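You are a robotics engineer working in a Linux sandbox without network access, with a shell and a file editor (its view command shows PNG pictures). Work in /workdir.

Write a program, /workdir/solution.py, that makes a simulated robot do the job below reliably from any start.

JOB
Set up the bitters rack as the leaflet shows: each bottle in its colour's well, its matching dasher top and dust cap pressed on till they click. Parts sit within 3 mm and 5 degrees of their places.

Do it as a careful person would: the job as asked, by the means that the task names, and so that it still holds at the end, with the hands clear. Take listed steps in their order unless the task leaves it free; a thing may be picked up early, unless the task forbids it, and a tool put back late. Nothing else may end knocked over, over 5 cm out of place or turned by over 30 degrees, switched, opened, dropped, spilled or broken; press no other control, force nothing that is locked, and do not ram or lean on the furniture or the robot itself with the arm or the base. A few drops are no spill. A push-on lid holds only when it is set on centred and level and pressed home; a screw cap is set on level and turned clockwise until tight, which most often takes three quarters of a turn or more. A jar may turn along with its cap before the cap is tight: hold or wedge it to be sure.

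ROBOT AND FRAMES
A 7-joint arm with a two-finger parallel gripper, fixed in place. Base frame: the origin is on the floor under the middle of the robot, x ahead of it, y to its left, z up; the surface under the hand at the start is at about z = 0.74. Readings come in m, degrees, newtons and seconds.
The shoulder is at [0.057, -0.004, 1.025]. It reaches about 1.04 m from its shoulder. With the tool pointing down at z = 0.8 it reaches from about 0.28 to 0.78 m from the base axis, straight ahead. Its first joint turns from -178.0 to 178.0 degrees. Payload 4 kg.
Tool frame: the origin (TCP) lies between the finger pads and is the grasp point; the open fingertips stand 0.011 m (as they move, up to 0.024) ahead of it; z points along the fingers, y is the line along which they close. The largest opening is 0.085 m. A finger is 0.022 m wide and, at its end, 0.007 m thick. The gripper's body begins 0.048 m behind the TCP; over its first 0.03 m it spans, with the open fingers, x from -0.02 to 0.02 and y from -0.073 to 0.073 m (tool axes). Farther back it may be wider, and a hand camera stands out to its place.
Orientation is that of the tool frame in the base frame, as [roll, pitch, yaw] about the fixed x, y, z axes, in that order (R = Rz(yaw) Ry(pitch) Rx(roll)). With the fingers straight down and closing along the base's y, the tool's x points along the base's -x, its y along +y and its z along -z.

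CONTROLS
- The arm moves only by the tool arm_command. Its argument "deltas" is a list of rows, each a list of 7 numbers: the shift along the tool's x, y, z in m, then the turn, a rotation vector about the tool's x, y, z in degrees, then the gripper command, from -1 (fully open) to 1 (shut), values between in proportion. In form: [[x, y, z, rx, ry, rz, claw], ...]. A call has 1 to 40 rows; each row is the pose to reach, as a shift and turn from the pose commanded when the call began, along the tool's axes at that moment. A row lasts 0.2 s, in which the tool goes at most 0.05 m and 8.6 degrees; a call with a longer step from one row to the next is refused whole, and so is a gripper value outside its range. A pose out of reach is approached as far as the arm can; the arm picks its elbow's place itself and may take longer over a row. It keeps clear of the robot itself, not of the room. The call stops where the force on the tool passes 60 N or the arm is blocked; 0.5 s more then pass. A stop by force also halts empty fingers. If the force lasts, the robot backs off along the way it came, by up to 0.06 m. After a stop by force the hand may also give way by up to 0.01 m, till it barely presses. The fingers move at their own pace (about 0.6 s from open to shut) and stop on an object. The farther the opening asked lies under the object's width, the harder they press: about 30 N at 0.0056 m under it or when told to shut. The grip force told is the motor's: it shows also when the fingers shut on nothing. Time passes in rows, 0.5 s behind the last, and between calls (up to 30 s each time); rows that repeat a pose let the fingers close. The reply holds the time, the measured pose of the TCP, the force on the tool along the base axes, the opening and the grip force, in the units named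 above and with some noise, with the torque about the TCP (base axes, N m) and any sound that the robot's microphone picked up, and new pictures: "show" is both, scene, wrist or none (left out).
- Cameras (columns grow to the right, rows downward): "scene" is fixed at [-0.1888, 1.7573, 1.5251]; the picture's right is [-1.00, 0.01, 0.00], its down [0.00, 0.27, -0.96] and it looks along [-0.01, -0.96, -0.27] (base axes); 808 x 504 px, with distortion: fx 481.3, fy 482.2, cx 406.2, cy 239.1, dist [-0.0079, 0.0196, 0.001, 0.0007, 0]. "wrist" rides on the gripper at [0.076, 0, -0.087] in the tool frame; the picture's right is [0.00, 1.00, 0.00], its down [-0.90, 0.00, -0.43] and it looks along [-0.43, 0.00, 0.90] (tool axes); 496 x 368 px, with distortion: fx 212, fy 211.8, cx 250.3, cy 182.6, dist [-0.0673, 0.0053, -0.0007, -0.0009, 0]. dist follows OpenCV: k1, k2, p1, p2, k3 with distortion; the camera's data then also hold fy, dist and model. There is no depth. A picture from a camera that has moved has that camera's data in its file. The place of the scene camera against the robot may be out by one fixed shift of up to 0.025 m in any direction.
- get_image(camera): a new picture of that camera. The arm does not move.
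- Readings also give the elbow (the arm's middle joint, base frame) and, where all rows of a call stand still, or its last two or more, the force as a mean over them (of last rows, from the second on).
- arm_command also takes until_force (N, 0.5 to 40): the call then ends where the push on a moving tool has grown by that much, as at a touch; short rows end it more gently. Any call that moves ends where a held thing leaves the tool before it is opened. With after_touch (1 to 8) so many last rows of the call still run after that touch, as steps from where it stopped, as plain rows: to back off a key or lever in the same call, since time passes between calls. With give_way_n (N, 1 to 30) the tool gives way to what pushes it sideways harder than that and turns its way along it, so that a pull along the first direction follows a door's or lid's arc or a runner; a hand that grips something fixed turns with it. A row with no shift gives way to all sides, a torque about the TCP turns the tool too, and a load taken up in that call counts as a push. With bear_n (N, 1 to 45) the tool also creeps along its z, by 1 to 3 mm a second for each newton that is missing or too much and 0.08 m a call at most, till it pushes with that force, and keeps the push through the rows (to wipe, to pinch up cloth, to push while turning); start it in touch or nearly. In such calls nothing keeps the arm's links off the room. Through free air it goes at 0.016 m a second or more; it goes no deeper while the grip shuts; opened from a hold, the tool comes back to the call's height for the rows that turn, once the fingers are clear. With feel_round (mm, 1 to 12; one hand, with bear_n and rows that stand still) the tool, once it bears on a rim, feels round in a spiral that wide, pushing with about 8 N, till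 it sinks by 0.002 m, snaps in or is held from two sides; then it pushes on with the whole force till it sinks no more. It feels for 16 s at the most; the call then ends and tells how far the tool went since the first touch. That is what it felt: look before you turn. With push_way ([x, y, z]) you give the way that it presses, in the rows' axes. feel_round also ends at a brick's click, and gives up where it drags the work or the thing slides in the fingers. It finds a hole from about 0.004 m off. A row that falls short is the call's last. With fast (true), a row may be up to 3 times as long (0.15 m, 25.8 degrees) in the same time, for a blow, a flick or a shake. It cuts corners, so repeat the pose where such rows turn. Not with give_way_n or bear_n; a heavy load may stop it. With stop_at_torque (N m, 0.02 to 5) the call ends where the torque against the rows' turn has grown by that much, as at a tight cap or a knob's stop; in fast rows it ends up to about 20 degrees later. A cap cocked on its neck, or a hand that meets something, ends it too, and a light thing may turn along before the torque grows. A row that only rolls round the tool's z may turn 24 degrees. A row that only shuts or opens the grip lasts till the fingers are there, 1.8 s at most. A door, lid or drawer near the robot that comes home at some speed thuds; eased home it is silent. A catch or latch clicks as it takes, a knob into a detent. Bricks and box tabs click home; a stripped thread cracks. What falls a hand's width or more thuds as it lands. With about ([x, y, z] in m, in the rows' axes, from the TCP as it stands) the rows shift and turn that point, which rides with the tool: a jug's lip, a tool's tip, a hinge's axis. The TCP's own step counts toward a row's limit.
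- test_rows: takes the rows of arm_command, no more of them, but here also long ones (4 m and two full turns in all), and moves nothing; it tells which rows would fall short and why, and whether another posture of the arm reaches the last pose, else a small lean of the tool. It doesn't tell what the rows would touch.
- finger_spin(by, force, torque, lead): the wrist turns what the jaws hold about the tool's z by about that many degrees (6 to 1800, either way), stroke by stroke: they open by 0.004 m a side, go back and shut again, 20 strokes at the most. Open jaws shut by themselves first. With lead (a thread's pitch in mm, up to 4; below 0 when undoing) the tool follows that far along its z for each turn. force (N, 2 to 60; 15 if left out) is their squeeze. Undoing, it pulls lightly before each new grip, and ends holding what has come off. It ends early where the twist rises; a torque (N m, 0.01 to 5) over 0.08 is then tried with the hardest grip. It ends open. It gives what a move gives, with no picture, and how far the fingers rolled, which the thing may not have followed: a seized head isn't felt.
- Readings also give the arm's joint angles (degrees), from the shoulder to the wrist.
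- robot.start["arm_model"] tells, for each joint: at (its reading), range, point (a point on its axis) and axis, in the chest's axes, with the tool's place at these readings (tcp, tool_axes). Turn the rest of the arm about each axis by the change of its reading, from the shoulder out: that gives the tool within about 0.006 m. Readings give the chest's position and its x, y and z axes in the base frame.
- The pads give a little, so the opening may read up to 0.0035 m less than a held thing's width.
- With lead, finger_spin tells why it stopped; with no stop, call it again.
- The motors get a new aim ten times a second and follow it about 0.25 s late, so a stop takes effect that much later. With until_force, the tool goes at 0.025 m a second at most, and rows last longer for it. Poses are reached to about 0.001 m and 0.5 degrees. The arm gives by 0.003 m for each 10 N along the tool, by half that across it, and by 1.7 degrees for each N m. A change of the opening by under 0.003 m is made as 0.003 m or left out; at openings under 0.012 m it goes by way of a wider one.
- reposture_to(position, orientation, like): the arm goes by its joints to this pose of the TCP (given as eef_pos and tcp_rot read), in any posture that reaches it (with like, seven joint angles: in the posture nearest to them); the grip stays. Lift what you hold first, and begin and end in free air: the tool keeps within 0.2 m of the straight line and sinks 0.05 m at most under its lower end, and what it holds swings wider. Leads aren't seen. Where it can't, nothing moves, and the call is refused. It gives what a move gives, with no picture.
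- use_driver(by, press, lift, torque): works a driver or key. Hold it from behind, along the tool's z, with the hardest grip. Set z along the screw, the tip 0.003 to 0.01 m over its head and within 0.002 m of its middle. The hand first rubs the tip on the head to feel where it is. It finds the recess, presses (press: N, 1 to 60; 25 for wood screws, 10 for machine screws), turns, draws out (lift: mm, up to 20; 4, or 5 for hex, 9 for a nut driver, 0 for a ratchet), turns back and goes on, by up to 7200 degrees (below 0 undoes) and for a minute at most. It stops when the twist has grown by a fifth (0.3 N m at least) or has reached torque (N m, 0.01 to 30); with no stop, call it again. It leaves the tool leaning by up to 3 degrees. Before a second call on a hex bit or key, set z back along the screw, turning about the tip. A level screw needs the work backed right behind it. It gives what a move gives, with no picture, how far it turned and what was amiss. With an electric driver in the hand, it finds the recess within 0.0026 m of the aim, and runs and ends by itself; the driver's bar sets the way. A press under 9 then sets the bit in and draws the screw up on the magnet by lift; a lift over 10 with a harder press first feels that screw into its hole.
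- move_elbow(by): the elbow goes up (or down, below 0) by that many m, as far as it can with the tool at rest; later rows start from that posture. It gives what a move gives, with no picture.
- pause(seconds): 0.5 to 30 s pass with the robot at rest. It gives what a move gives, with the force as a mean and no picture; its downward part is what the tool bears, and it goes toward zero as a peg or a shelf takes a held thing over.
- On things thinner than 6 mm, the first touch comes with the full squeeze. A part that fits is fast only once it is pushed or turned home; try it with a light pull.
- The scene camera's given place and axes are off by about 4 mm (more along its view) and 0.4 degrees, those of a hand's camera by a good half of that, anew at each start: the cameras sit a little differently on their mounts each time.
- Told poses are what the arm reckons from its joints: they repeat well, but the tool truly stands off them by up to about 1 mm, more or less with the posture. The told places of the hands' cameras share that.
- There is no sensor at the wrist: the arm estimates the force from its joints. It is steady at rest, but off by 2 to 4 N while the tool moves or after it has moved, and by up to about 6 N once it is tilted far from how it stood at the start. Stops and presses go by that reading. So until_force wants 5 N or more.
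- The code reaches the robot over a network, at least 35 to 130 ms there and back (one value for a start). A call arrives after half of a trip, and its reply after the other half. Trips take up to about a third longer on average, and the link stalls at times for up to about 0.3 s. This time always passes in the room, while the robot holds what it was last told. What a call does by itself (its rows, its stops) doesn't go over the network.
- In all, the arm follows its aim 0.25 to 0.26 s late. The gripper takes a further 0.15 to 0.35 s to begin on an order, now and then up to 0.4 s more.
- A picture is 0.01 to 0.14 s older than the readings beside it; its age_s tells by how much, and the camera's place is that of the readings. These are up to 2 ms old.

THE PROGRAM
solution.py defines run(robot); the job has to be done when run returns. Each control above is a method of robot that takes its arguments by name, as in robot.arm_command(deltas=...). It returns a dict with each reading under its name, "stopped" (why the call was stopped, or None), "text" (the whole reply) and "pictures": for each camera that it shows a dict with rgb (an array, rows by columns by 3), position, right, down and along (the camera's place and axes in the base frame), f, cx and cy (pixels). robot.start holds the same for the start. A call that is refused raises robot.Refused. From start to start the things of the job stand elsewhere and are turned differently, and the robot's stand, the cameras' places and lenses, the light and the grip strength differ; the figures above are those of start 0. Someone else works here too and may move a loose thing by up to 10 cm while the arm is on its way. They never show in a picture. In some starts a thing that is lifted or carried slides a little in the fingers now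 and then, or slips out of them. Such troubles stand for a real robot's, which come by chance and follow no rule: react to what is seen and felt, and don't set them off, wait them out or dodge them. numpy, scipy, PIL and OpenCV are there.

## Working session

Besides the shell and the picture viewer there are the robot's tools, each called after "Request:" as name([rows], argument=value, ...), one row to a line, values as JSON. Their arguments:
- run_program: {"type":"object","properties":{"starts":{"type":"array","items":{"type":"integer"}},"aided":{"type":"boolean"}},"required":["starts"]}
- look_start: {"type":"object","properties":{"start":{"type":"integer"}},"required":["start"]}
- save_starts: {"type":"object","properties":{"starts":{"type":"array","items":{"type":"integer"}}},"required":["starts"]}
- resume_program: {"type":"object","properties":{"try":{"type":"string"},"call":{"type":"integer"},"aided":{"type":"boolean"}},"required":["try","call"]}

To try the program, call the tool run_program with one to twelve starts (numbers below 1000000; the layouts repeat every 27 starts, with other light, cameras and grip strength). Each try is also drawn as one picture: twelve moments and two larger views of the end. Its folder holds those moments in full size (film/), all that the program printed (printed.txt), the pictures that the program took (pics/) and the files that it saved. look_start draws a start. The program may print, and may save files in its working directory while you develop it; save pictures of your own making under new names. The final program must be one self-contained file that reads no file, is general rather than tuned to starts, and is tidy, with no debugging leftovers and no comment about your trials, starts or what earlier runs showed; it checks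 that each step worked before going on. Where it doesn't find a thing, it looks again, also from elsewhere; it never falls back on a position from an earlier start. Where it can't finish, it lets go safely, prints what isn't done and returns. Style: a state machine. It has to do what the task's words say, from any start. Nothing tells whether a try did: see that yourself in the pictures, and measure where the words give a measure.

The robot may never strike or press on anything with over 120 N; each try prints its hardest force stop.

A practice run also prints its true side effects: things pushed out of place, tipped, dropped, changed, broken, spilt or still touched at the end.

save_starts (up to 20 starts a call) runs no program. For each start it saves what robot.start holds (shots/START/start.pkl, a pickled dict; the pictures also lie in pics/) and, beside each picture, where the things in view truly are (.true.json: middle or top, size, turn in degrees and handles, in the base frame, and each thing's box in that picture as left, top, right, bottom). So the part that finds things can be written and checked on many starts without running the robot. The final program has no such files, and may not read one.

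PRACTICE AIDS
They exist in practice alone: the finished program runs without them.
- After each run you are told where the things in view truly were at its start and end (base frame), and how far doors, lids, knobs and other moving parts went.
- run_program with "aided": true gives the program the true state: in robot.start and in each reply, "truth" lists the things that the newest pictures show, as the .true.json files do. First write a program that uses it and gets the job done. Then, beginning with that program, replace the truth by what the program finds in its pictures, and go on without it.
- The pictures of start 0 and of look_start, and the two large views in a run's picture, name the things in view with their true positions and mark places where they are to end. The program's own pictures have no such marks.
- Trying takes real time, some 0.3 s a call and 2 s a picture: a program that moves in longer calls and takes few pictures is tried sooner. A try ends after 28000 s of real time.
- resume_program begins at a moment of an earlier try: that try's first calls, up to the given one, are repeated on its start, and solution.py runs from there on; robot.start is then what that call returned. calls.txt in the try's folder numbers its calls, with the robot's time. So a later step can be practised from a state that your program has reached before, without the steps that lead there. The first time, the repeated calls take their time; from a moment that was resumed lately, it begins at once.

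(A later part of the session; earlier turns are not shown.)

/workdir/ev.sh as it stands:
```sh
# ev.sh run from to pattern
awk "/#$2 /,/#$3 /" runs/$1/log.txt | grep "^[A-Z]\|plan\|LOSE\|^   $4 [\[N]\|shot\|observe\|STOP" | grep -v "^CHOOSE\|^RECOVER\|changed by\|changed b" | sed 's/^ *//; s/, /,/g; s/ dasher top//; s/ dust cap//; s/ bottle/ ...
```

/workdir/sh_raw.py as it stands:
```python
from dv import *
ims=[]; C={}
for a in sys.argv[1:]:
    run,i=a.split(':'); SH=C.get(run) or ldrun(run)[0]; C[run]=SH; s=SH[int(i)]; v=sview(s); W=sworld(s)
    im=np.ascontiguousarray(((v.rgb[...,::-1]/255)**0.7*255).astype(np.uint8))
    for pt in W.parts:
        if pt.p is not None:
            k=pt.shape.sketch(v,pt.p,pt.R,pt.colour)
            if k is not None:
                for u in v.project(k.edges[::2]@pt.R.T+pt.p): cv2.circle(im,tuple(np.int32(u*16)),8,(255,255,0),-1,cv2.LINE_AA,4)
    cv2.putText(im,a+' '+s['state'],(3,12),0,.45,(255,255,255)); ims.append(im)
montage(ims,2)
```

Request:
run_program(starts=[50,51,52,53,54,55,56,57,58])

```text
start 50: the program ran to its end; ended at 677 s after 317 calls; force stops 0; side effects: none; picture: runs/027_start50/film.png
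truly, at the start (base frame, m): bitters bottle middle [0.475, 0.334, 0.804], turned 125.0 degrees; bitters bottle middle [0.547, -0.032, 0.804], turned -107.0 degrees; bitters bottle middle [0.779, -0.036, 0.804], turned 175.0 degrees; bitters bottle middle [0.436, 0.168, 0.804], turned -98.0 degrees; dasher top middle [0.572, -0.187, 0.756], turned -49.0 degrees; dust cap middle [0.525, -0.32, 0.777], turned -107.0 degrees; dasher top middle [0.712, -0.291, 0.753], turned 43.0 degrees; dust cap middle [0.511, -0.366, 0.777], turned -107.0 degrees; dasher top middle [0.443, -0.113, 0.753], turned 120.0 degrees; dust cap middle [0.497, -0.412, 0.777], turned -107.0 degrees; dasher top middle [0.663, -0.23, 0.753], turned -2.0 degrees; dust cap middle [0.539, -0.274, 0.777], turned -107.0 degrees
truly, at the end (base frame, m): bitters bottle middle [0.68, 0.07, 0.814], turned 65.0 degrees; bitters bottle middle [0.68, -0.004, 0.814], turned -107.0 degrees; bitters bottle middle [0.68, -0.077, 0.814], turned -171.0 degrees; bitters bottle middle [0.68, -0.151, 0.814], turned -101.0 degrees; dasher top middle [0.68, 0.07, 0.888], turned -87.0 degrees; dust cap middle [0.68, 0.07, 0.905], turned -104.0 degrees; dasher top middle [0.68, -0.004, 0.888], turned -164.0 degrees; dust cap middle [0.68, -0.004, 0.905], turned -106.0 degrees; dasher top middle [0.68, -0.077, 0.888], turned -156.0 degrees; dust cap middle [0.68, -0.077, 0.905], turned -92.0 degrees; dasher top middle [0.68, -0.151, 0.888], turned -133.0 degrees; dust cap middle [0.68, -0.151, 0.905], turned -107.0 degrees; drying block middle [0.547, -0.351, 0.756], turned -107.0 degrees
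The rack is set up.
cpu 170

start 51: the program ran to its end; ended at 702 s after 342 calls; force stops 0; side effects: none; picture: runs/027_start51/film.png
truly, at the start (base frame, m): bitters bottle middle [0.667, 0.227, 0.804], turned 50.0 degrees; bitters bottle middle [0.731, -0.013, 0.804], turned -143.0 degrees; bitters bottle middle [0.431, 0.344, 0.804], turned 86.0 degrees; bitters bottle middle [0.517, 0.072, 0.804], turned 58.0 degrees; dasher top middle [0.513, -0.135, 0.756], turned 117.0 degrees; dust cap middle [0.505, -0.313, 0.777], turned -95.0 degrees; dasher top middle [0.459, -0.013, 0.753], turned -123.0 degrees; dust cap middle [0.501, -0.361, 0.777], turned -95.0 degrees; dasher top middle [0.647, -0.431, 0.753], turned 80.0 degrees; dust cap middle [0.497, -0.409, 0.777], turned -95.0 degrees; dasher top middle [0.64, -0.229, 0.753], turned -26.0 degrees; dust cap middle [0.509, -0.265, 0.777], turned -95.0 degrees; drying block middle [0.533, -0.339, 0.756], turned -95.0 degrees
truly, at the end (base frame, m): bitters bottle middle [0.631, 0.121, 0.814], turned 46.0 degrees; bitters bottle middle [0.63, 0.046, 0.814], turned -138.0 degrees; bitters bottle middle [0.631, -0.028, 0.814], turned -4.0 degrees; bitters bottle middle [0.63, -0.1, 0.814], turned 50.0 degrees; dasher top middle [0.631, 0.121, 0.888], turned 125.0 degrees; dust cap middle [0.631, 0.121, 0.906], turned -95.0 degrees; dasher top middle [0.63, 0.046, 0.888], turned -149.0 degrees; dust cap middle [0.63, 0.046, 0.905], turned -94.0 degrees; dasher top middle [0.631, -0.028, 0.888], turned 178.0 degrees; dust cap middle [0.631, -0.028, 0.905], turned -94.0 degrees; dasher top middle [0.63, -0.1, 0.888], turned -120.0 degrees; dust cap middle [0.63, -0.1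, 0.905], turned -95.0 degrees; drying block middle [0.533, -0.339, 0.756], turned -95.0 degrees
The rack is set up.
cpu 175

start 52: the program ran to its end; ended at 717 s after 341 calls; force stops 0; side effects: none; picture: runs/027_start52/film.png
truly, at the start (base frame, m): bitters bottle middle [0.661, 0.269, 0.804], turned 171.0 degrees; bitters bottle middle [0.439, 0.099, 0.804], turned -120.0 degrees; bitters bottle middle [0.733, 0.448, 0.804], turned -171.0 degrees; bitters bottle middle [0.584, 0.069, 0.804], turned -86.0 degrees; dasher top middle [0.778, -0.091, 0.755], turned -149.0 degrees; dust cap middle [0.584, -0.317, 0.777], turned -89.0 degrees; dasher top middle [0.554, -0.175, 0.753], turned 151.0 degrees; dust cap middle [0.585, -0.365, 0.777], turned -89.0 degrees; dasher top middle [0.703, -0.452, 0.753], turned 83.0 degrees; dust cap middle [0.585, -0.413, 0.777], turned -89.0 degrees; dasher top middle [0.707, -0.217, 0.753], turned 52.0 degrees; dust cap middle [0.584, -0.269, 0.777], turned -89.0 degrees; drying block middle [0.615, -0.34, 0.756], turned -89.0 degrees
truly, at the end (base frame, m): bitters bottle middle [0.68, 0.071, 0.814], turned 140.0 degrees; bitters bottle middle [0.68, -0.003, 0.814], turned -120.0 degrees; bitters bottle middle [0.68, -0.078, 0.814], turned 159.0 degrees; bitters bottle middle [0.68, -0.151, 0.814], turned -85.0 degrees; dasher top middle [0.68, 0.071, 0.888], turned 130.0 degrees; dust cap middle [0.68, 0.071, 0.905], turned -89.0 degrees; dasher top middle [0.68, -0.003, 0.888], turned -168.0 degrees; dust cap middle [0.68, -0.003, 0.905], turned -75.0 degrees; dasher top middle [0.68, -0.078, 0.888], turned -180.0 degrees; dust cap middle [0.68, -0.078, 0.905], turned -90.0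 degrees; dasher top middle [0.68, -0.151, 0.888], turned 176.0 degrees; dust cap middle [0.68, -0.15, 0.906], turned -90.0 degrees
The rack is set up.
cpu 184 aside purpleT

start 53: the program ran to its end; ended at 806 s after 393 calls; force stops 0; side effects: bitters orange dasher on the floor; picture: runs/027_start53/film.png
truly, at the start (base frame, m): bitters bottle middle [0.448, 0.024, 0.804], turned -77.0 degrees; bitters bottle middle [0.426, 0.228, 0.804], turned 36.0 degrees; bitters bottle middle [0.506, 0.225, 0.804], turned 104.0 degrees; bitters bottle middle [0.708, 0.111, 0.804], turned 101.0 degrees; dasher top middle [0.746, -0.131, 0.756], turned 51.0 degrees; dust cap middle [0.494, -0.312, 0.777], turned -88.0 degrees; dasher top middle [0.634, -0.497, 0.753], turned -47.0 degrees; dust cap middle [0.496, -0.36, 0.777], turned -88.0 degrees; dasher top middle [0.453, -0.12, 0.753], turned 178.0 degrees; dust cap middle [0.498, -0.408, 0.777], turned -88.0 degrees; dasher top middle [0.65, -0.336, 0.753], turned -136.0 degrees; dust cap middle [0.492, -0.264, 0.777], turned -88.0 degrees; drying block middle [0.525, -0.335, 0.756], turned -88.0 degrees
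truly, at the end (base frame, m): bitters bottle middle [0.681, 0.02, 0.814], turned -77.0 degrees; bitters bottle middle [0.68, -0.053, 0.814], turned 37.0 degrees; bitters bottle middle [0.68, -0.127, 0.814], turned 104.0 degrees; bitters bottle middle [0.68, -0.201, 0.814], turned 105.0 degrees; dust cap middle [0.494, -0.312, 0.777], turned -88.0 degrees; dasher top middle [0.68, -0.053, 0.888], turned 120.0 degrees; dust cap middle [0.68, -0.053, 0.905], turned -73.0 degrees; dasher top middle [0.68, -0.127, 0.888], turned -25.0 degrees; dust cap middle [0.68, -0.127, 0.905], turned -75.0 degrees; dasher top middle [0.68, -0.201, 0.888], turned -138.0 degrees; dust cap middle [0.68, -0.201, 0.905], turned -88.0 degrees; drying block middle [0.525, -0.335, 0.756], turned -88.0 degrees
Not done: orange dasher top, orange dust cap
cpu 192 aside orangeT; lose greenT in VERIFY; notdone greenT@270; APPROACH>RELEASE@282; lose orangeT in CHOOSE; CHOOSE>CHOOSE@290; lose orangeT in CHOOSE; CHOOSE>CHOOSE@314

start 54: the program ran to its end; ended at 644 s after 317 calls; force stops 0; side effects: none; picture: runs/027_start54/film.png
truly, at the start (base frame, m): bitters bottle middle [0.711, 0.316, 0.804], turned 166.0 degrees; bitters bottle middle [0.582, 0.14, 0.804], turned -46.0 degrees; bitters bottle middle [0.605, 0.244, 0.804], turned -120.0 degrees; bitters bottle middle [0.488, -0.022, 0.804], turned 160.0 degrees; dasher top middle [0.464, -0.331, 0.756], turned 44.0 degrees; dust cap middle [0.581, -0.313, 0.777], turned -95.0 degrees; dasher top middle [0.486, -0.267, 0.753], turned 5.0 degrees; dust cap middle [0.576, -0.361, 0.777], turned -95.0 degrees; dasher top middle [0.751, -0.214, 0.753], turned -175.0 degrees; dust cap middle [0.572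, -0.409, 0.777], turned -95.0 degrees; dasher top middle [0.549, -0.133, 0.753], turned 113.0 degrees; dust cap middle [0.585, -0.265, 0.777], turned -95.0 degrees
truly, at the end (base frame, m): bitters bottle middle [0.68, 0.072, 0.814], turned 166.0 degrees; bitters bottle middle [0.68, -0.002, 0.814], turned -45.0 degrees; bitters bottle middle [0.681, -0.078, 0.814], turned 179.0 degrees; bitters bottle middle [0.68, -0.152, 0.814], turned 160.0 degrees; dasher top middle [0.68, 0.072, 0.888], turned 106.0 degrees; dust cap middle [0.68, 0.072, 0.905], turned -98.0 degrees; dasher top middle [0.68, -0.002, 0.888], turned -166.0 degrees; dust cap middle [0.68, -0.002, 0.905], turned -95.0 degrees; dasher top middle [0.681, -0.078, 0.888], turned -165.0 degrees; dust cap middle [0.681, -0.078, 0.906], turned -80.0 degrees; dasher top middle [0.68, -0.152, 0.888], turned -150.0 degrees; dust cap middle [0.681, -0.152, 0.906], turned -95.0 degrees; drying block middle [0.608, -0.34, 0.756], turned -96.0 degrees
The rack is set up.
cpu 167

start 55: the program ran to its end; ended at 649 s after 316 calls; force stops 0; side effects: none; picture: runs/027_start55/film.png
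truly, at the start (base frame, m): bitters bottle middle [0.527, 0.008, 0.804], turned -28.0 degrees; bitters bottle middle [0.701, 0.055, 0.804], turned -19.0 degrees; bitters bottle middle [0.812, 0.276, 0.804], turned 21.0 degrees; bitters bottle middle [0.539, 0.24, 0.804], turned 127.0 degrees; dasher top middle [0.435, -0.028, 0.756], turned 137.0 degrees; dust cap middle [0.572, -0.263, 0.777], turned -86.0 degrees; dasher top middle [0.437, -0.296, 0.753], turned -140.0 degrees; dust cap middle [0.575, -0.311, 0.777], turned -86.0 degrees; dasher top middle [0.514, -0.439, 0.753], turned -4.0 degrees; dust cap middle [0.578, -0.359, 0.777], turned -86.0 degrees; dasher top middle [0.54, -0.134, 0.753], turned -96.0 degrees; dust cap middle [0.569, -0.215, 0.777], turned -86.0 degrees; drying block middle [0.604, -0.285, 0.756], turned -86.0 degrees; leaflet middle [0.829, -0.33, 0.873], turned -77.0 degrees
truly, at the end (base frame, m): bitters bottle middle [0.631, 0.121, 0.814], turned -28.0 degrees; bitters bottle middle [0.63, 0.048, 0.814], turned -19.0 degrees; bitters bottle middle [0.63, -0.026, 0.814], turned -38.0 degrees; bitters bottle middle [0.631, -0.101, 0.814], turned 128.0 degrees; dasher top middle [0.631, 0.121, 0.888], turned 168.0 degrees; dust cap middle [0.631, 0.121, 0.906], turned -87.0 degrees; dasher top middle [0.63, 0.048, 0.888], turned 152.0 degrees; dust cap middle [0.631, 0.048, 0.906], turned -87.0 degrees; dasher top middle [0.63, -0.026, 0.888], turned -149.0 degrees; dust cap middle [0.63, -0.026, 0.905], turned -72.0 degrees; dasher top middle [0.631, -0.101, 0.888], turned -119.0 degrees; dust cap middle [0.63, -0.101, 0.906], turned -86.0 degrees; drying block middle [0.604, -0.285, 0.756], turned -86.0 degrees
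The rack is set up.
cpu 167 APPROACH>CHOOSE@105

start 56: the program ran to its end; ended at 709 s after 340 calls; force stops 0; side effects: none; picture: runs/027_start56/film.png
truly, at the start (base frame, m): bitters bottle middle [0.863, 0.284, 0.804], turned -61.0 degrees; bitters bottle middle [0.639, 0.211, 0.804], turned 105.0 degrees; bitters bottle middle [0.763, 0.066, 0.804], turned -117.0 degrees; bitters bottle middle [0.632, 0.143, 0.804], turned -177.0 degrees; dust cap middle [0.467, -0.296, 0.777], turned -89.0 degrees; dasher top middle [0.612, -0.191, 0.753], turned -82.0 degrees; dust cap middle [0.468, -0.344, 0.777], turned -89.0 degrees; dasher top middle [0.62, -0.44, 0.753], turned -145.0 degrees; dust cap middle [0.467, -0.248, 0.777], turned -89.0 degrees
truly, at the end (base frame, m): bitters bottle middle [0.681, 0.021, 0.814], turned -106.0 degrees; bitters bottle middle [0.68, -0.053, 0.814], turned 106.0 degrees; bitters bottle middle [0.68, -0.127, 0.814], turned -117.0 degrees; bitters bottle middle [0.68, -0.202, 0.814], turned 124.0 degrees; dasher top middle [0.681, 0.021, 0.888], turned 180.0 degrees; dust cap middle [0.681, 0.021, 0.906], turned -89.0 degrees; dasher top middle [0.68, -0.053, 0.888], turned 163.0 degrees; dust cap middle [0.68, -0.053, 0.905], turned -89.0 degrees; dasher top middle [0.68, -0.127, 0.888], turned -147.0 degrees; dust cap middle [0.68, -0.127, 0.905], turned -89.0 degrees; dasher top middle [0.68, -0.202, 0.888], turned -118.0 degrees; dust cap middle [0.68, -0.202, 0.905], turned -89.0 degrees; drying block middle [0.498, -0.32, 0.756], turned -89.0 degrees
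The rack is set up.
cpu 173 aside greenT; refused@187

start 57: the program ran to its end; ended at 723 s after 337 calls; force stops 0; side effects: none; picture: runs/027_start57/film.png
truly, at the start (base frame, m): bitters bottle middle [0.631, 0.419, 0.804], turned -17.0 degrees; bitters bottle middle [0.583, 0.115, 0.804], turned -45.0 degrees; bitters bottle middle [0.472, 0.132, 0.804], turned 13.0 degrees; bitters bottle middle [0.818, 0.125, 0.804], turned -14.0 degrees; dasher top middle [0.43, -0.136, 0.756], turned -52.0 degrees; dust cap middle [0.609, -0.318, 0.777], turned -86.0 degrees; dasher top middle [0.738, 0.007, 0.753], turned 105.0 degrees; dust cap middle [0.612, -0.366, 0.777], turned -86.0 degrees; dasher top middle [0.444, -0.351, 0.753], turned 53.0 degrees; dust cap middle [0.615, -0.414, 0.777], turned -86.0 degrees; dasher top middle [0.609, -0.161, 0.753], turned 24.0 degrees; dust cap middle [0.606, -0.271, 0.777], turned -86.0 degrees; drying block middle [0.641, -0.34, 0.756], turned -86.0 degrees
truly, at the end (base frame, m): bitters bottle middle [0.68, 0.071, 0.814], turned -62.0 degrees; bitters bottle middle [0.68, -0.003, 0.814], turned -45.0 degrees; bitters bottle middle [0.681, -0.077, 0.814], turned 14.0 degrees; bitters bottle middle [0.68, -0.151, 0.814], turned -59.0 degrees; dasher top middle [0.68, 0.071, 0.888], turned 134.0 degrees; dust cap middle [0.68, 0.071, 0.906], turned -71.0 degrees; dasher top middle [0.68, -0.003, 0.888], turned 144.0 degrees; dust cap middle [0.68, -0.003, 0.905], turned -92.0 degrees; dasher top middle [0.681, -0.077, 0.888], turned -150.0 degrees; dust cap middle [0.681, -0.077, 0.905], turned -86.0 degrees; dasher top middle [0.68, -0.151, 0.888], turned -164.0 degrees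; dust cap middle [0.68, -0.15, 0.906], turned -87.0 degrees
The rack is set up.
cpu 167 aside greenT

start 58: the program ran to its end; ended at 677 s after 324 calls; force stops 0; side effects: none; picture: runs/027_start58/film.png
truly, at the start (base frame, m): bitters bottle middle [0.467, 0.222, 0.804], turned 17.0 degrees; bitters bottle middle [0.694, 0.305, 0.804], turned -77.0 degrees; bitters bottle middle [0.555, 0.289, 0.804], turned 60.0 degrees; bitters bottle middle [0.629, 0.392, 0.804], turned 93.0 degrees; dust cap middle [0.592, -0.312, 0.777], turned -85.0 degrees; dasher top middle [0.45, -0.101, 0.753], turned -29.0 degrees; dust cap middle [0.596, -0.36, 0.777], turned -85.0 degrees; dasher top middle [0.554, -0.174, 0.753], turned 143.0 degrees; dust cap middle [0.601, -0.407, 0.777], turned -85.0 degrees; dasher top middle [0.324, -0.269, 0.753], turned -53.0 degrees; dust cap middle [0.588, -0.264, 0.777], turned -85.0 degrees
truly, at the end (base frame, m): bitters bottle middle [0.631, 0.071, 0.814], turned 16.0 degrees; bitters bottle middle [0.63, -0.003, 0.814], turned -77.0 degrees; bitters bottle middle [0.63, -0.077, 0.814], turned -15.0 degrees; bitters bottle middle [0.63, -0.151, 0.814], turned 95.0 degrees; dasher top middle [0.631, 0.071, 0.888], turned 71.0 degrees; dust cap middle [0.631, 0.071, 0.905], turned -82.0 degrees; dasher top middle [0.63, -0.003, 0.888], turned -164.0 degrees; dust cap middle [0.63, -0.002, 0.906], turned -70.0 degrees; dasher top middle [0.63, -0.077, 0.888], turned -179.0 degrees; dust cap middle [0.63, -0.077, 0.905], turned -84.0 degrees; dasher top middle [0.63, -0.151, 0.888], turned -139.0 degrees; dust cap middle [0.63, -0.151, 0.905], turned -81.0 degrees
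The rack is set up.
cpu 167 refused@167; refused@167; refused@168
```

```bash
cd /workdir; sh ev.sh 027_start53 120 315 "orange dasher top" 2600; grep -n "heard" runs/027_start53/log.txt | grep -v snap | cut -c1-220
```

```text
shot 29|shot 30|orange [0.358,-0.371,0.754] [-0.91,0.07,0.41]|plan purple cost 0.4 beta 0 w 0.0236 open 0.048 |APPROACH purple|shot 31|obs True d[-0.4,-1.1,0.0] a0.0 |shot 32|obs True d[-0.6,-0.2,0.0] a0.0 |GRASP purple|CARRY purple|ALIGN purple|shot 33|INSERT purple|RELEASE purple|VERIFY purple|shot 34|plan yellow cost 1.0 beta 70 w 0.026 open 0.050 |APPROACH yellow|shot 35|obs True d[-0.5,-1.4,0.0] a1.9 |shot 36|obs True d[-0.3,0.6,0.0] a1.6 |GRASP yellow|LOSE yellow [0.46,-0.121,0.768]|SEARCH |shot 37|orange [0.358,-0.371,0.754] [-0.91,0.07,0.41]|plan orange cost 0.5 beta 70 w 0.026 open 0.050 |APPROACH orange|shot 38|obs True d[-2.1,0.2,-0.1] a0.3 |shot 39|obs True d[1.7,0.3,0.0] a0.8 |GRASP orange|CARRY orange|#169 t381.2 p[0.388,-0.3573,0.9353] w0.0 F[0.5,-0.2,0.7] q[-38,30,4,89,11,63,-135] STOP:le|LOSE orange [0.386,-0.359,0.936]|SEARCH |shot 40|shot 41|shot 42|shot 43|shot 44|shot 45|shot 46|shot 47|shot 48|orange [0.64,0.008,0.754] [0.91,0.02,0.41]|plan purple cost 1.7 beta 90 w 0.026 open 0.050 |APPROACH purple|shot 49|obs True d[-0.7,0.3,0.0] a2.8 |shot 50|obs True d[-0.5,-0.7,0.0] a0.2 |GRASP purple|CARRY purple|ALIGN purple|shot 51|INSERT purple|RELEASE purple|PRESS purple|VERIFY purple|shot 52|plan yellow cost 1.0 beta 70 w 0.026 open 0.050 |APPROACH yellow|shot 53|obs True d[-0.1,-0.3,0.0] a3.6 |shot 54|obs True d[-0.6,-0.1,0.0] a0.9 |GRASP yellow|CARRY yellow|ALIGN yellow|shot 55|INSERT yellow|RELEASE yellow|PRESS yellow|VERIFY yellow|shot 56|plan green cost 2.2 beta -70 w 0.026 open 0.050 |APPROACH green|shot 57|obs True d[-0.7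,-0.4,0.0] a0.2 |shot 58|obs True d[-0.2,0.5,0.0] a1.9 |GRASP green|CARRY green|ALIGN green|shot 59|INSERT green|RELEASE green|PRESS green|VERIFY green|shot 60|LOSE green [0.683,-0.058,0.884]|SEARCH |shot 61|orange [0.64,0.008,0.754] [0.91,0.02,0.41]|plan green cost 0.0 beta 70 w 0.026 open 0.050 |APPROACH green|shot 62|obs True d[-0.9,0.4,0.0] a0.0 |shot 63|obs True d[0.2,-0.0,0.0] a0.0 |RELEASE green|PRESS green|VERIFY green|shot 64|LOSE orange [0.64,0.008,0.754]|SEARCH |shot 65|shot 66|shot 67|shot 68|shot 69|shot 70|shot 71|shot 72|shot 73|orange [0.64,0.01,0.754] [0.91,0.03,0.41]|LOSE orange [0.64,0.01,0.754]|plan yellow cost 0.4 beta 0 w 0.016 open 0.040 |APPROACH yellow|

421:    #169 t381.2 p[0.388, -0.3573, 0.9353] w0.0 F[0.5, -0.2, 0.7] q[-38, 30, 4, 89, 11, 63, -135] STOP:left the tool; the commanded pose i {'heard': 'thud'}
424:    #170 t382.6 p[0.3855, -0.3593, 0.9355] w0.0499 F[0.2, 0.2, -0.3] q[-38, 30, 4, 89, 11, 62, -135]  {'heard': 'thud'}
```

```bash
cd /workdir; awk '/shot 36/,/shot 37/' runs/027_start53/log.txt | grep -v cpu | cut -c1-150 | sed 's/, /,/g'; awk '/shot 59/,/LOSE green/' runs/027_start53/log.txt | grep -v cpu | cut -c1-130 | sed 's/, /,/g'; sh ev.sh 027_start55 98 112 "x" 500; python3 sh_raw.py 027_start53:36 027_start53:37 027_start53:60 027_start53:63
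```

```text
  shot 36
  observe True d[-0.3,0.6,0.0] a1.6 
GRASP yellow dasher top
    #151 t333.0 p[0.4601,-0.1205,0.8081] w0.0511 F[0.6,-0.1,1.8] q[-14,45,0,90,4,64,9]  
    #152 t335.6 p[0.4598,-0.1207,0.7675] w0.0511 F[0.3,-0.6,2.2] q[-14,49,1,91,4,60,9]  
    #153 t336.9 p[0.4599,-0.1207,0.7677] w0.0 F[0.4,-0.6,2.1] q[-14,49,1,91,4,60,9]  
RECOVER yellow dasher top
    #154 t338.3 p[0.4598,-0.1207,0.7677] w0.0507 F[0.4,-0.7,2.1] q[-14,49,1,91,4,60,9]  
  LOSE yellow dasher top [0.46,-0.121,0.768]
    #155 t340.4 p[0.4598,-0.1207,0.7677] w0.0507 F[0.2,-0.5,2.3] q[-14,49,1,91,4,60,9]  
CHOOSE 
SEARCH 
    #156 t342.6 p[0.4599,-0.1202,0.9268] w0.0507 F[1.0,-0.8,0.7] q[-14,35,0,83,4,81,11]  
    #157 t343.9 p[0.4599,-0.1202,0.9266] w0.085 F[1.0,-0.9,0.7] q[-14,35,0,83,4,81,11]  
    #158 t344.7 p[0.4599,-0.1202,0.9266] w0.085 F[1.0,-0.8,0.6] q[-14,35,0,83,4,81,11]  
  shot 37
  shot 59
  fit dasher top d[-0.4,1.0,0.3] a1.2 e0.61 m0.57 
  fit dasher top d[-0.6,1.3,0.2] a1.5 e0.61 m0.59 
  grip True 
  fit bottle d[0.2,-0.8,0.0] a0.0 e0.49 m0.25 
INSERT green dasher top
    #261 t581.1 p[0.6723,-0.0399,0.9193] w0.0261 F[-0.3,2.9,-4.1] q[25,52,1,93,82,70,38]  
    #262 t583.1 p[0.6725,-0.0403,0.8985] w0.0261 F[0.5,3.3,-1.3] q[25,55,1,93,83,70,35] STOP:7: the force on the tool ch
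RELEASE green dasher top
    #263 t584.5 p[0.6725,-0.0403,0.8985] w0.0503 F[0.6,3.3,-1.8] q[25,55,1,93,83,70,35]  
PRESS green dasher top
    #264 t585.6 p[0.6717,-0.0374,0.9196] w0.0503 F[0.0,2.6,-3.2] q[25,52,1,93,82,70,38]  
    #265 t586.8 p[0.6717,-0.0374,0.9195] w0.0133 F[-0.1,2.4,-3.3] q[25,52,1,93,82,70,38]  
    #266 t588.9 p[0.6719,-0.0376,0.9097] w0.0133 F[-1.0,4.1,-1.5] q[26,54,2,92,82,70,35] STOP:7: the force on the tool c
    #267 t589.8 p[0.6712,-0.0393,0.9186] w0.0133 F[-0.1,1.9,-2.9] q[25,52,1,93,82,70,38]  
    #268 t591.2 p[0.6712,-0.039,0.9187] w0.0503 F[-0.2,3.4,-2.6] q[25,52,1,93,82,70,38]  
VERIFY green dasher top
    #269 t592.4 p[0.6725,-0.0391,0.9362] w0.0503 F[0.8,2.6,-4.0] q[25,50,1,92,81,70,40]  
    #270 t593.1 p[0.6724,-0.039,0.9359] w0.0503 F[0.7,2.5,-3.8] q[25,50,1,92,81,70,40]  
  shot 60
  fit dasher top d[3.0,-5.4,0.0] a0.0 e0.57 m0.72 
  LOSE green dasher top [0.683,-0.058,0.884]
RELEASE yellow|VERIFY yellow|shot 26|plan orange cost 0.4 beta 70 w 0.026 open 0.050 |APPROACH orange|shot 27|obs True d[-8.4,-7.3,0.0] a16.2 |plan yellow cost 0.8 beta 70 w 0.026 open 0.050 |APPROACH yellow|shot 28|obs True d[-0.8,-0.4,0.0] a0.2 |shot 29|obs True d[-0.1,0.5,0.0] a1.7 |GRASP yellow|
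```

View /workdir/tmp/a.png

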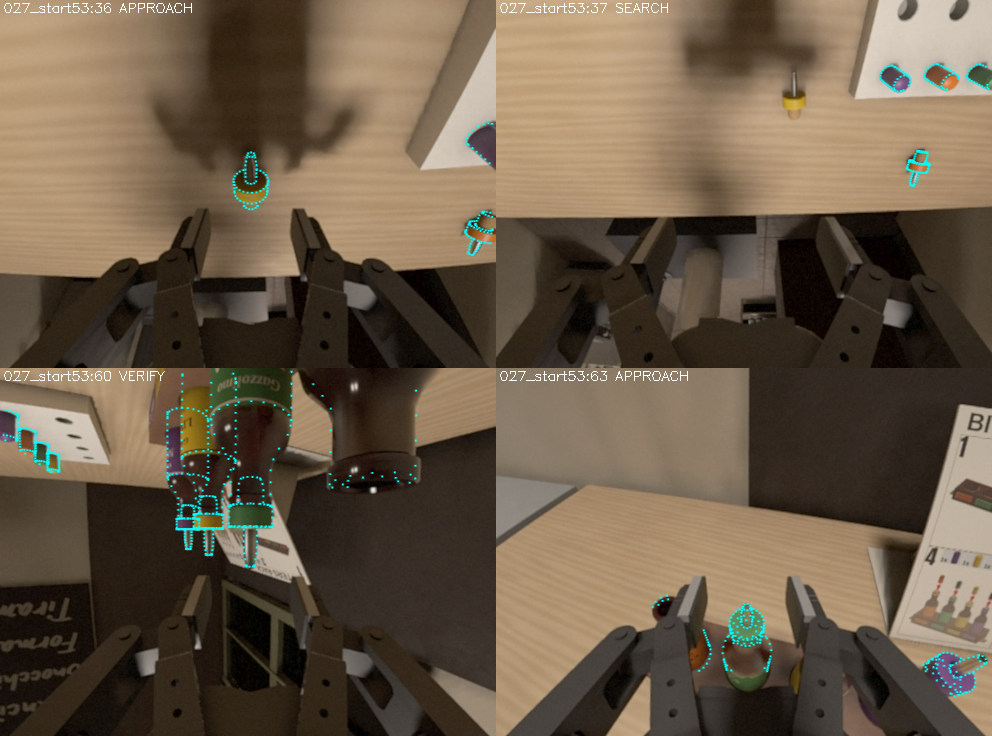

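```bash
cd /workdir; ls; ls src tmp | head -80; wc -l src/*.py; cat ed.py; cat mk.sh
```

```text
an7.py
ba.py
ba2.py
devlog.py
dv.py
e1.py
e2.py
e3.py
e4.py
e5.py
e6.py
e7.py
e8.py
ed.py
ev.sh
explib.py
fit0.py
geo.py
lay.py
lay2.py
lg.sh
mk.sh
pics
q.py
q2.py
runs
sh_al.py
sh_ap.py
sh_raw.py
shots
show.py
showp.py
solution.py
src
start0
stress.py
t1.py
t10.py
t11.py
t12.py
t2.py
t20.py
t21.py
t22.py
t23.py
t24.py
t25.py
t26.py
t27.py
t28.py
t29.py
t3.py
t30.py
t31.py
t32.py
t33.py
t34.py
t35.py
t36.py
t37.py
t38.py
t39.py
t4.py
t40.py
t41.py
t42.py
t43.py
t44.py
t45.py
t5.py
t6.py
t7.py
t8.py
t9.py
tmp
src:
a_base.py
b_hand.py
c_view.py
d_world.py
e_plan.py
f_job.py

tmp:
a.png
align.pkl
b.png
cal.pkl
clean.py
e1.py
e2.py
e3.py
e4.py
e40.py
e41.py
e42.py
e43.py
e44.py
e45.py
e46.py
e47.py
e48.py
e49.py
e50.py
e51.py
e_plan.bak
lyb.pkl
lycap.pkl
m.png
o1
o1.txt
o2.txt
q.py
rows.pkl
src_012
src_018
src_024
src_027
w247.pkl
world10.pkl
world15.pkl
world2.pkl
world3.pkl
world4.pkl
world5.pkl
world6.pkl
world7.pkl
world9.pkl
  193 src/a_base.py
   49 src/b_hand.py
  334 src/c_view.py
  432 src/d_world.py
  316 src/e_plan.py
  488 src/f_job.py
 1812 total
def sub(f,*pairs):
    f='/workdir/src/'+f; s=open(f).read()
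    for a,b in pairs:
        assert s.count(a)==1,(f,a,s.count(a)); s=s.replace(a,b)
    open(f,'w').write(s)
def between(f,a,b,new):
    f='/workdir/src/'+f; s=open(f).read(); i=s.index(a); j=s.index(b,i) if b else len(s)
    open(f,'w').write(s[:i]+new+s[j:])
cd /workdir; cat src/*.py devlog.py > solution.py; python3 -c "import ast;ast.parse(open('solution.py').read())"
```

```bash
cd /workdir; cat src/a_base.py src/b_hand.py
```

```text
"""Sets up the bitters rack: bottles into their wells, then dasher tops, then dust caps.

Everything is found with the wrist camera, by fitting outlines of the known parts to its
pictures. Grasps and paths are checked against a model of what was found.
"""
import copy
import itertools
from dataclasses import dataclass, replace
from enum import Enum, auto

import cv2
import numpy as np
from scipy.optimize import linear_sum_assignment
from scipy.spatial.transform import Rotation

# ---------------------------------------------------------------------------- geometry

UP = np.array([0.0, 0.0, 1.0])


def unit(v):
    v = np.asarray(v, float)
    return v / (np.linalg.norm(v, axis=-1, keepdims=True) + 1e-12)


def turn(axis, degrees):
    """Rotation matrices about a coordinate axis (0, 1 or 2), one for each angle."""
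    a = np.radians(np.asarray(degrees, float))
    i, j = (axis + 1) % 3, (axis + 2) % 3
    R = np.zeros(a.shape + (3, 3))
    R[..., axis, axis] = 1
    R[..., i, i] = R[..., j, j] = np.cos(a)
    R[..., j, i] = np.sin(a)
    R[..., i, j] = -np.sin(a)
    return R


def heading(degrees):
    """Level unit vectors."""
    return turn(2, degrees)[..., 0]


def bearing(v):
    return np.degrees(np.arctan2(v[..., 1], v[..., 0]))


def wrap(degrees):
    return (degrees + 180) % 360 - 180


def angle_between(a, b):
    return np.degrees(np.arccos(np.clip(np.sum(unit(a) * unit(b), -1), -1, 1)))


def frame_along(axis, toward=(1.0, 0.013, 0.007)):
    """A rotation whose z is the axis and whose x lies on the side of `toward`."""
    z = unit(axis)
    y = unit(np.cross(z, toward))
    return np.stack([np.cross(y, z), y, z], -1)


def tool_frame(yaw, lean):
    """Fingers down, then swung by `lean` toward `yaw`, the side on which the camera is."""
    return turn(2, yaw) @ turn(1, -np.asarray(lean)) @ np.diag([1.0, -1.0, -1.0])


def transposed(R):
    return np.swapaxes(R, -1, -2)


def rotated(R, v):
    return (R @ np.asarray(v, float)[..., None])[..., 0]


def rotation_vector(R):
    return Rotation.from_matrix(R).as_rotvec(degrees=True)


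# ---------------------------------------------------------------------------- the arm

FULL_OPENING = 0.085


class Kinematics:
    """The arm as three links with a spherical wrist; solved with the elbow on top."""

    def __init__(self, start):
        model = start["arm_model"]
        points, axes = np.array(model["point"]), np.array(model["axis"])
        self.shoulder = np.array(start["chest position"]) + [*points[0, :2], points[1, 2]]
        self.upper = abs((points[3] - points[1]) @ axes[2])
        self.fore = abs((points[5] - points[3]) @ axes[4])
        self.hand = abs((np.array(model["tcp"]) - points[5]) @ axes[6])
        self.low, self.high = np.array(model["range"]).T
        self.low[1] = -6.0  # farther back the elbow meets the robot's mast

    def forward(self, q):
        """Returns the TCP, the tool's axes, the elbow and the wrist."""
        R = turn(2, q[..., 0]) @ turn(1, q[..., 1])
        elbow = self.shoulder + self.upper * R[..., 2]
        R = R @ turn(2, -q[..., 2]) @ turn(1, q[..., 3])
        wrist = elbow + self.fore * R[..., 2]
        R = R @ turn(2, -q[..., 4]) @ turn(1, q[..., 5]) @ turn(2, 180 - q[..., 6])
        return wrist + self.hand * R[..., 2], R, elbow, wrist

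    def inverse(self, p, R):
        """Returns joint angles for each pose, and how many degrees they keep from a limit."""
        d = p - self.hand * R[..., 2] - self.shoulder
        span = np.linalg.norm(d, axis=-1)
        cosine = (span ** 2 - self.upper ** 2 - self.fore ** 2) / (2 * self.upper * self.fore)
        bend = np.arccos(np.clip(cosine, -1, 1))
        inner = np.arctan2(self.fore * np.sin(bend), self.upper + self.fore * np.cos(bend))
        q1, q2, q4 = bearing(d), angle_between(d, UP) - np.degrees(inner), np.degrees(bend)
        W = transposed(turn(2, q1) @ turn(1, q2 + q4)) @ R
        q5, q6 = -bearing(W[..., 2]), angle_between(W[..., 2], UP)
        flip = np.abs(q5) > 90
        q5, q6 = np.where(flip, wrap(q5 + 180), q5), np.where(flip, -q6, q6)
        rest = transposed(turn(2, -q5) @ turn(1, q6)) @ W
        q = np.stack([q1, q2, 0 * q1, q4, q5, q6, wrap(180 - bearing(rest[..., 0]))], -1)
        slack = np.minimum(q - self.low, self.high - q).min(-1)
        return q, np.minimum(slack, q4 - 12)


class Slip(Exception):
    """The held part has left the fingers."""


class Arm:
    """Moves of the tool in the base frame, with the newest readings."""

    def __init__(self, robot):
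        self.robot = robot
        self.kin = Kinematics(robot.start)
        self.opening = FULL_OPENING
        self.holding = self.clicked = False
        self.read(robot.start)

    def read(self, reply, aim=None):
        """Takes in a reply. `aim` is the pose that was commanded; it is kept if the tool got there."""
        self.reply = reply
        self.p = np.array(reply["eef_pos"], float)
        self.R = Rotation.from_euler("xyz", reply["tcp_rot"], degrees=True).as_matrix()
        self.q = np.array(reply["joint angles"], float)
        self.width = reply["width"]
        self.stopped = reply.get("stopped")
        self.clicked |= "snap" in str(reply.get("heard"))
        reached = (aim is not None and not self.stopped and np.linalg.norm(aim[0] - self.p) < 0.0015
                   and np.linalg.norm(rotation_vector(aim[1].T @ self.R)) < 0.7)
        self.aim_p, self.aim_R = aim if reached else (self.p, self.R)
        if self.holding and self.width < 0.003:
            raise Slip

    def send(self, points, frames, **options):
        """Runs one row for each pose, at the present opening."""
        claw = np.clip(1 - 2 * self.opening / FULL_OPENING, -1, 1)
        points, frames = np.array(points), np.array(frames)
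        rows = np.c_[(points - self.aim_p) @ self.aim_R, rotation_vector(self.aim_R.T @ frames),
                     np.full(len(points), claw)]
        self.read(self.robot.arm_command(deltas=rows.tolist(), **options), (points[-1], frames[-1]))

    def stay(self, **options):
        self.send([self.aim_p], [self.aim_R], **options)

    def grip(self, opening):
        if opening != self.opening or abs(self.width - opening) > 0.004:
            self.opening = opening
            self.stay()

    def pause(self, seconds):
        self.read(self.robot.pause(seconds=seconds), (self.aim_p, self.aim_R))

    def line(self, p, R=None, pace=0.04, rest=1, **options):
        """Goes straight to a pose, `pace` metres a row, and stays there for `rest` rows."""
        spin = np.zeros(3) if R is None else rotation_vector(self.aim_R.T @ R)
        count = int(max(np.linalg.norm(p - self.aim_p) / pace, np.linalg.norm(spin) / 7)) + 1
        share = np.r_[np.linspace(0, 1, count + 1)[1:], np.ones(rest)][:, None]
        points = self.aim_p + share * (p - self.aim_p)
        frames = self.aim_R @ Rotation.from_rotvec(share * spin, degrees=True).as_matrix()
        for first in range(0, len(share), 40):
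            self.send(points[first:first + 40], frames[first:first + 40], **options)
            if self.stopped:
                return

    def swing(self, q):
        """Goes to a posture by the joints; tells whether the robot took the order."""
        p, R = self.kin.forward(q)[:2]
        angles = Rotation.from_matrix(R).as_euler("xyz", degrees=True)
        try:
            reply = self.robot.reposture_to(position=p.tolist(), orientation=angles.tolist(), like=q.tolist())
        except self.robot.Refused:
            return False
        self.read(reply, (p, R))
        return True

# ---------------------------------------------------------------------------- the hand's shape

CAMERA_AT = np.array([0.0758, 0.0, -0.0867])
CAMERA_AXES = np.array([[0, 1, 0], [-0.903, 0, -0.4297], [-0.4297, 0, 0.903]]).T


def fingertip_reach(opening):
    """How far the fingertips stand ahead of the TCP."""
    return np.sqrt(0.0575 ** 2 - (opening / 2 - 0.0057) ** 2) - 0.033


def slab(half_width, corners, spacing):
    """Points on a prism: a polygon in the tool's y and z, drawn out along x."""
    corners = np.array(corners, float)
    rim = np.vstack([np.linspace(a, b, int(np.linalg.norm(b - a) / spacing) + 1, endpoint=False)
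                     for a, b in zip(corners, np.roll(corners, -1, 0))])
    across = np.linspace(-half_width, half_width, int(2 * half_width / spacing) + 2)
    return np.array([[x, y, z] for x in across for y, z in rim])


def hand_solids(opening):
    """The links of both fingers and the palm, as clouds of points in the tool frame."""
    y, tip = opening / 2, fingertip_reach(opening)
    knuckle = np.array([y + 0.0075, tip - 0.0445])
    root = np.array([0.0132, -0.0775])
    side = unit((knuckle - root)[::-1] * [1, -1])
    finger = [
        slab(0.011, [(y, tip), (y + 0.007, tip), (y + 0.014, tip - 0.025), (y + 0.014, tip - 0.04),
                     (y, tip - 0.04)], 0.008),
        slab(0.0135, [(y + 0.014, tip - 0.038), (y + 0.03, tip - 0.047), (y + 0.031, tip - 0.055),
                      (0.069, -0.066 - 0.5 * y), (0.035, -0.09), knuckle], 0.014),
        slab(0.0195, [knuckle + [-0.004, 0.005], knuckle + 0.006 * side + [0, 0.004],
                      root + 0.006 * side, root - 0.006 * side], 0.02)]
    palm = slab(0.0375, [(-0.03, -0.064), (0.03, -0.064), (0.04, -0.09), (-0.04, -0.09)], 0.02)
    return finger + [cloud * [1, -1, 1] for cloud in finger] + [palm]


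def hand_body(opening):
    """Points on the hand and its camera, and the room that each should have."""
    camera = slab(0.033, [(-0.045, -0.075), (0.045, -0.075), (0.045, -0.125), (-0.045, -0.125)], 0.02)
    clouds = hand_solids(opening) + [camera + [0.063, 0, 0]]
    room = [0, 0.002, 0.002, 0, 0.002, 0.002, 0.004, 0.008]
    return np.vstack(clouds), np.repeat(room, [len(cloud) for cloud in clouds])


def lowest_point(p, R, points):
    """How low some points of the tool lie at each pose."""
    return p[..., 2] + (R[..., 2, :] @ points.T).min(-1)
```

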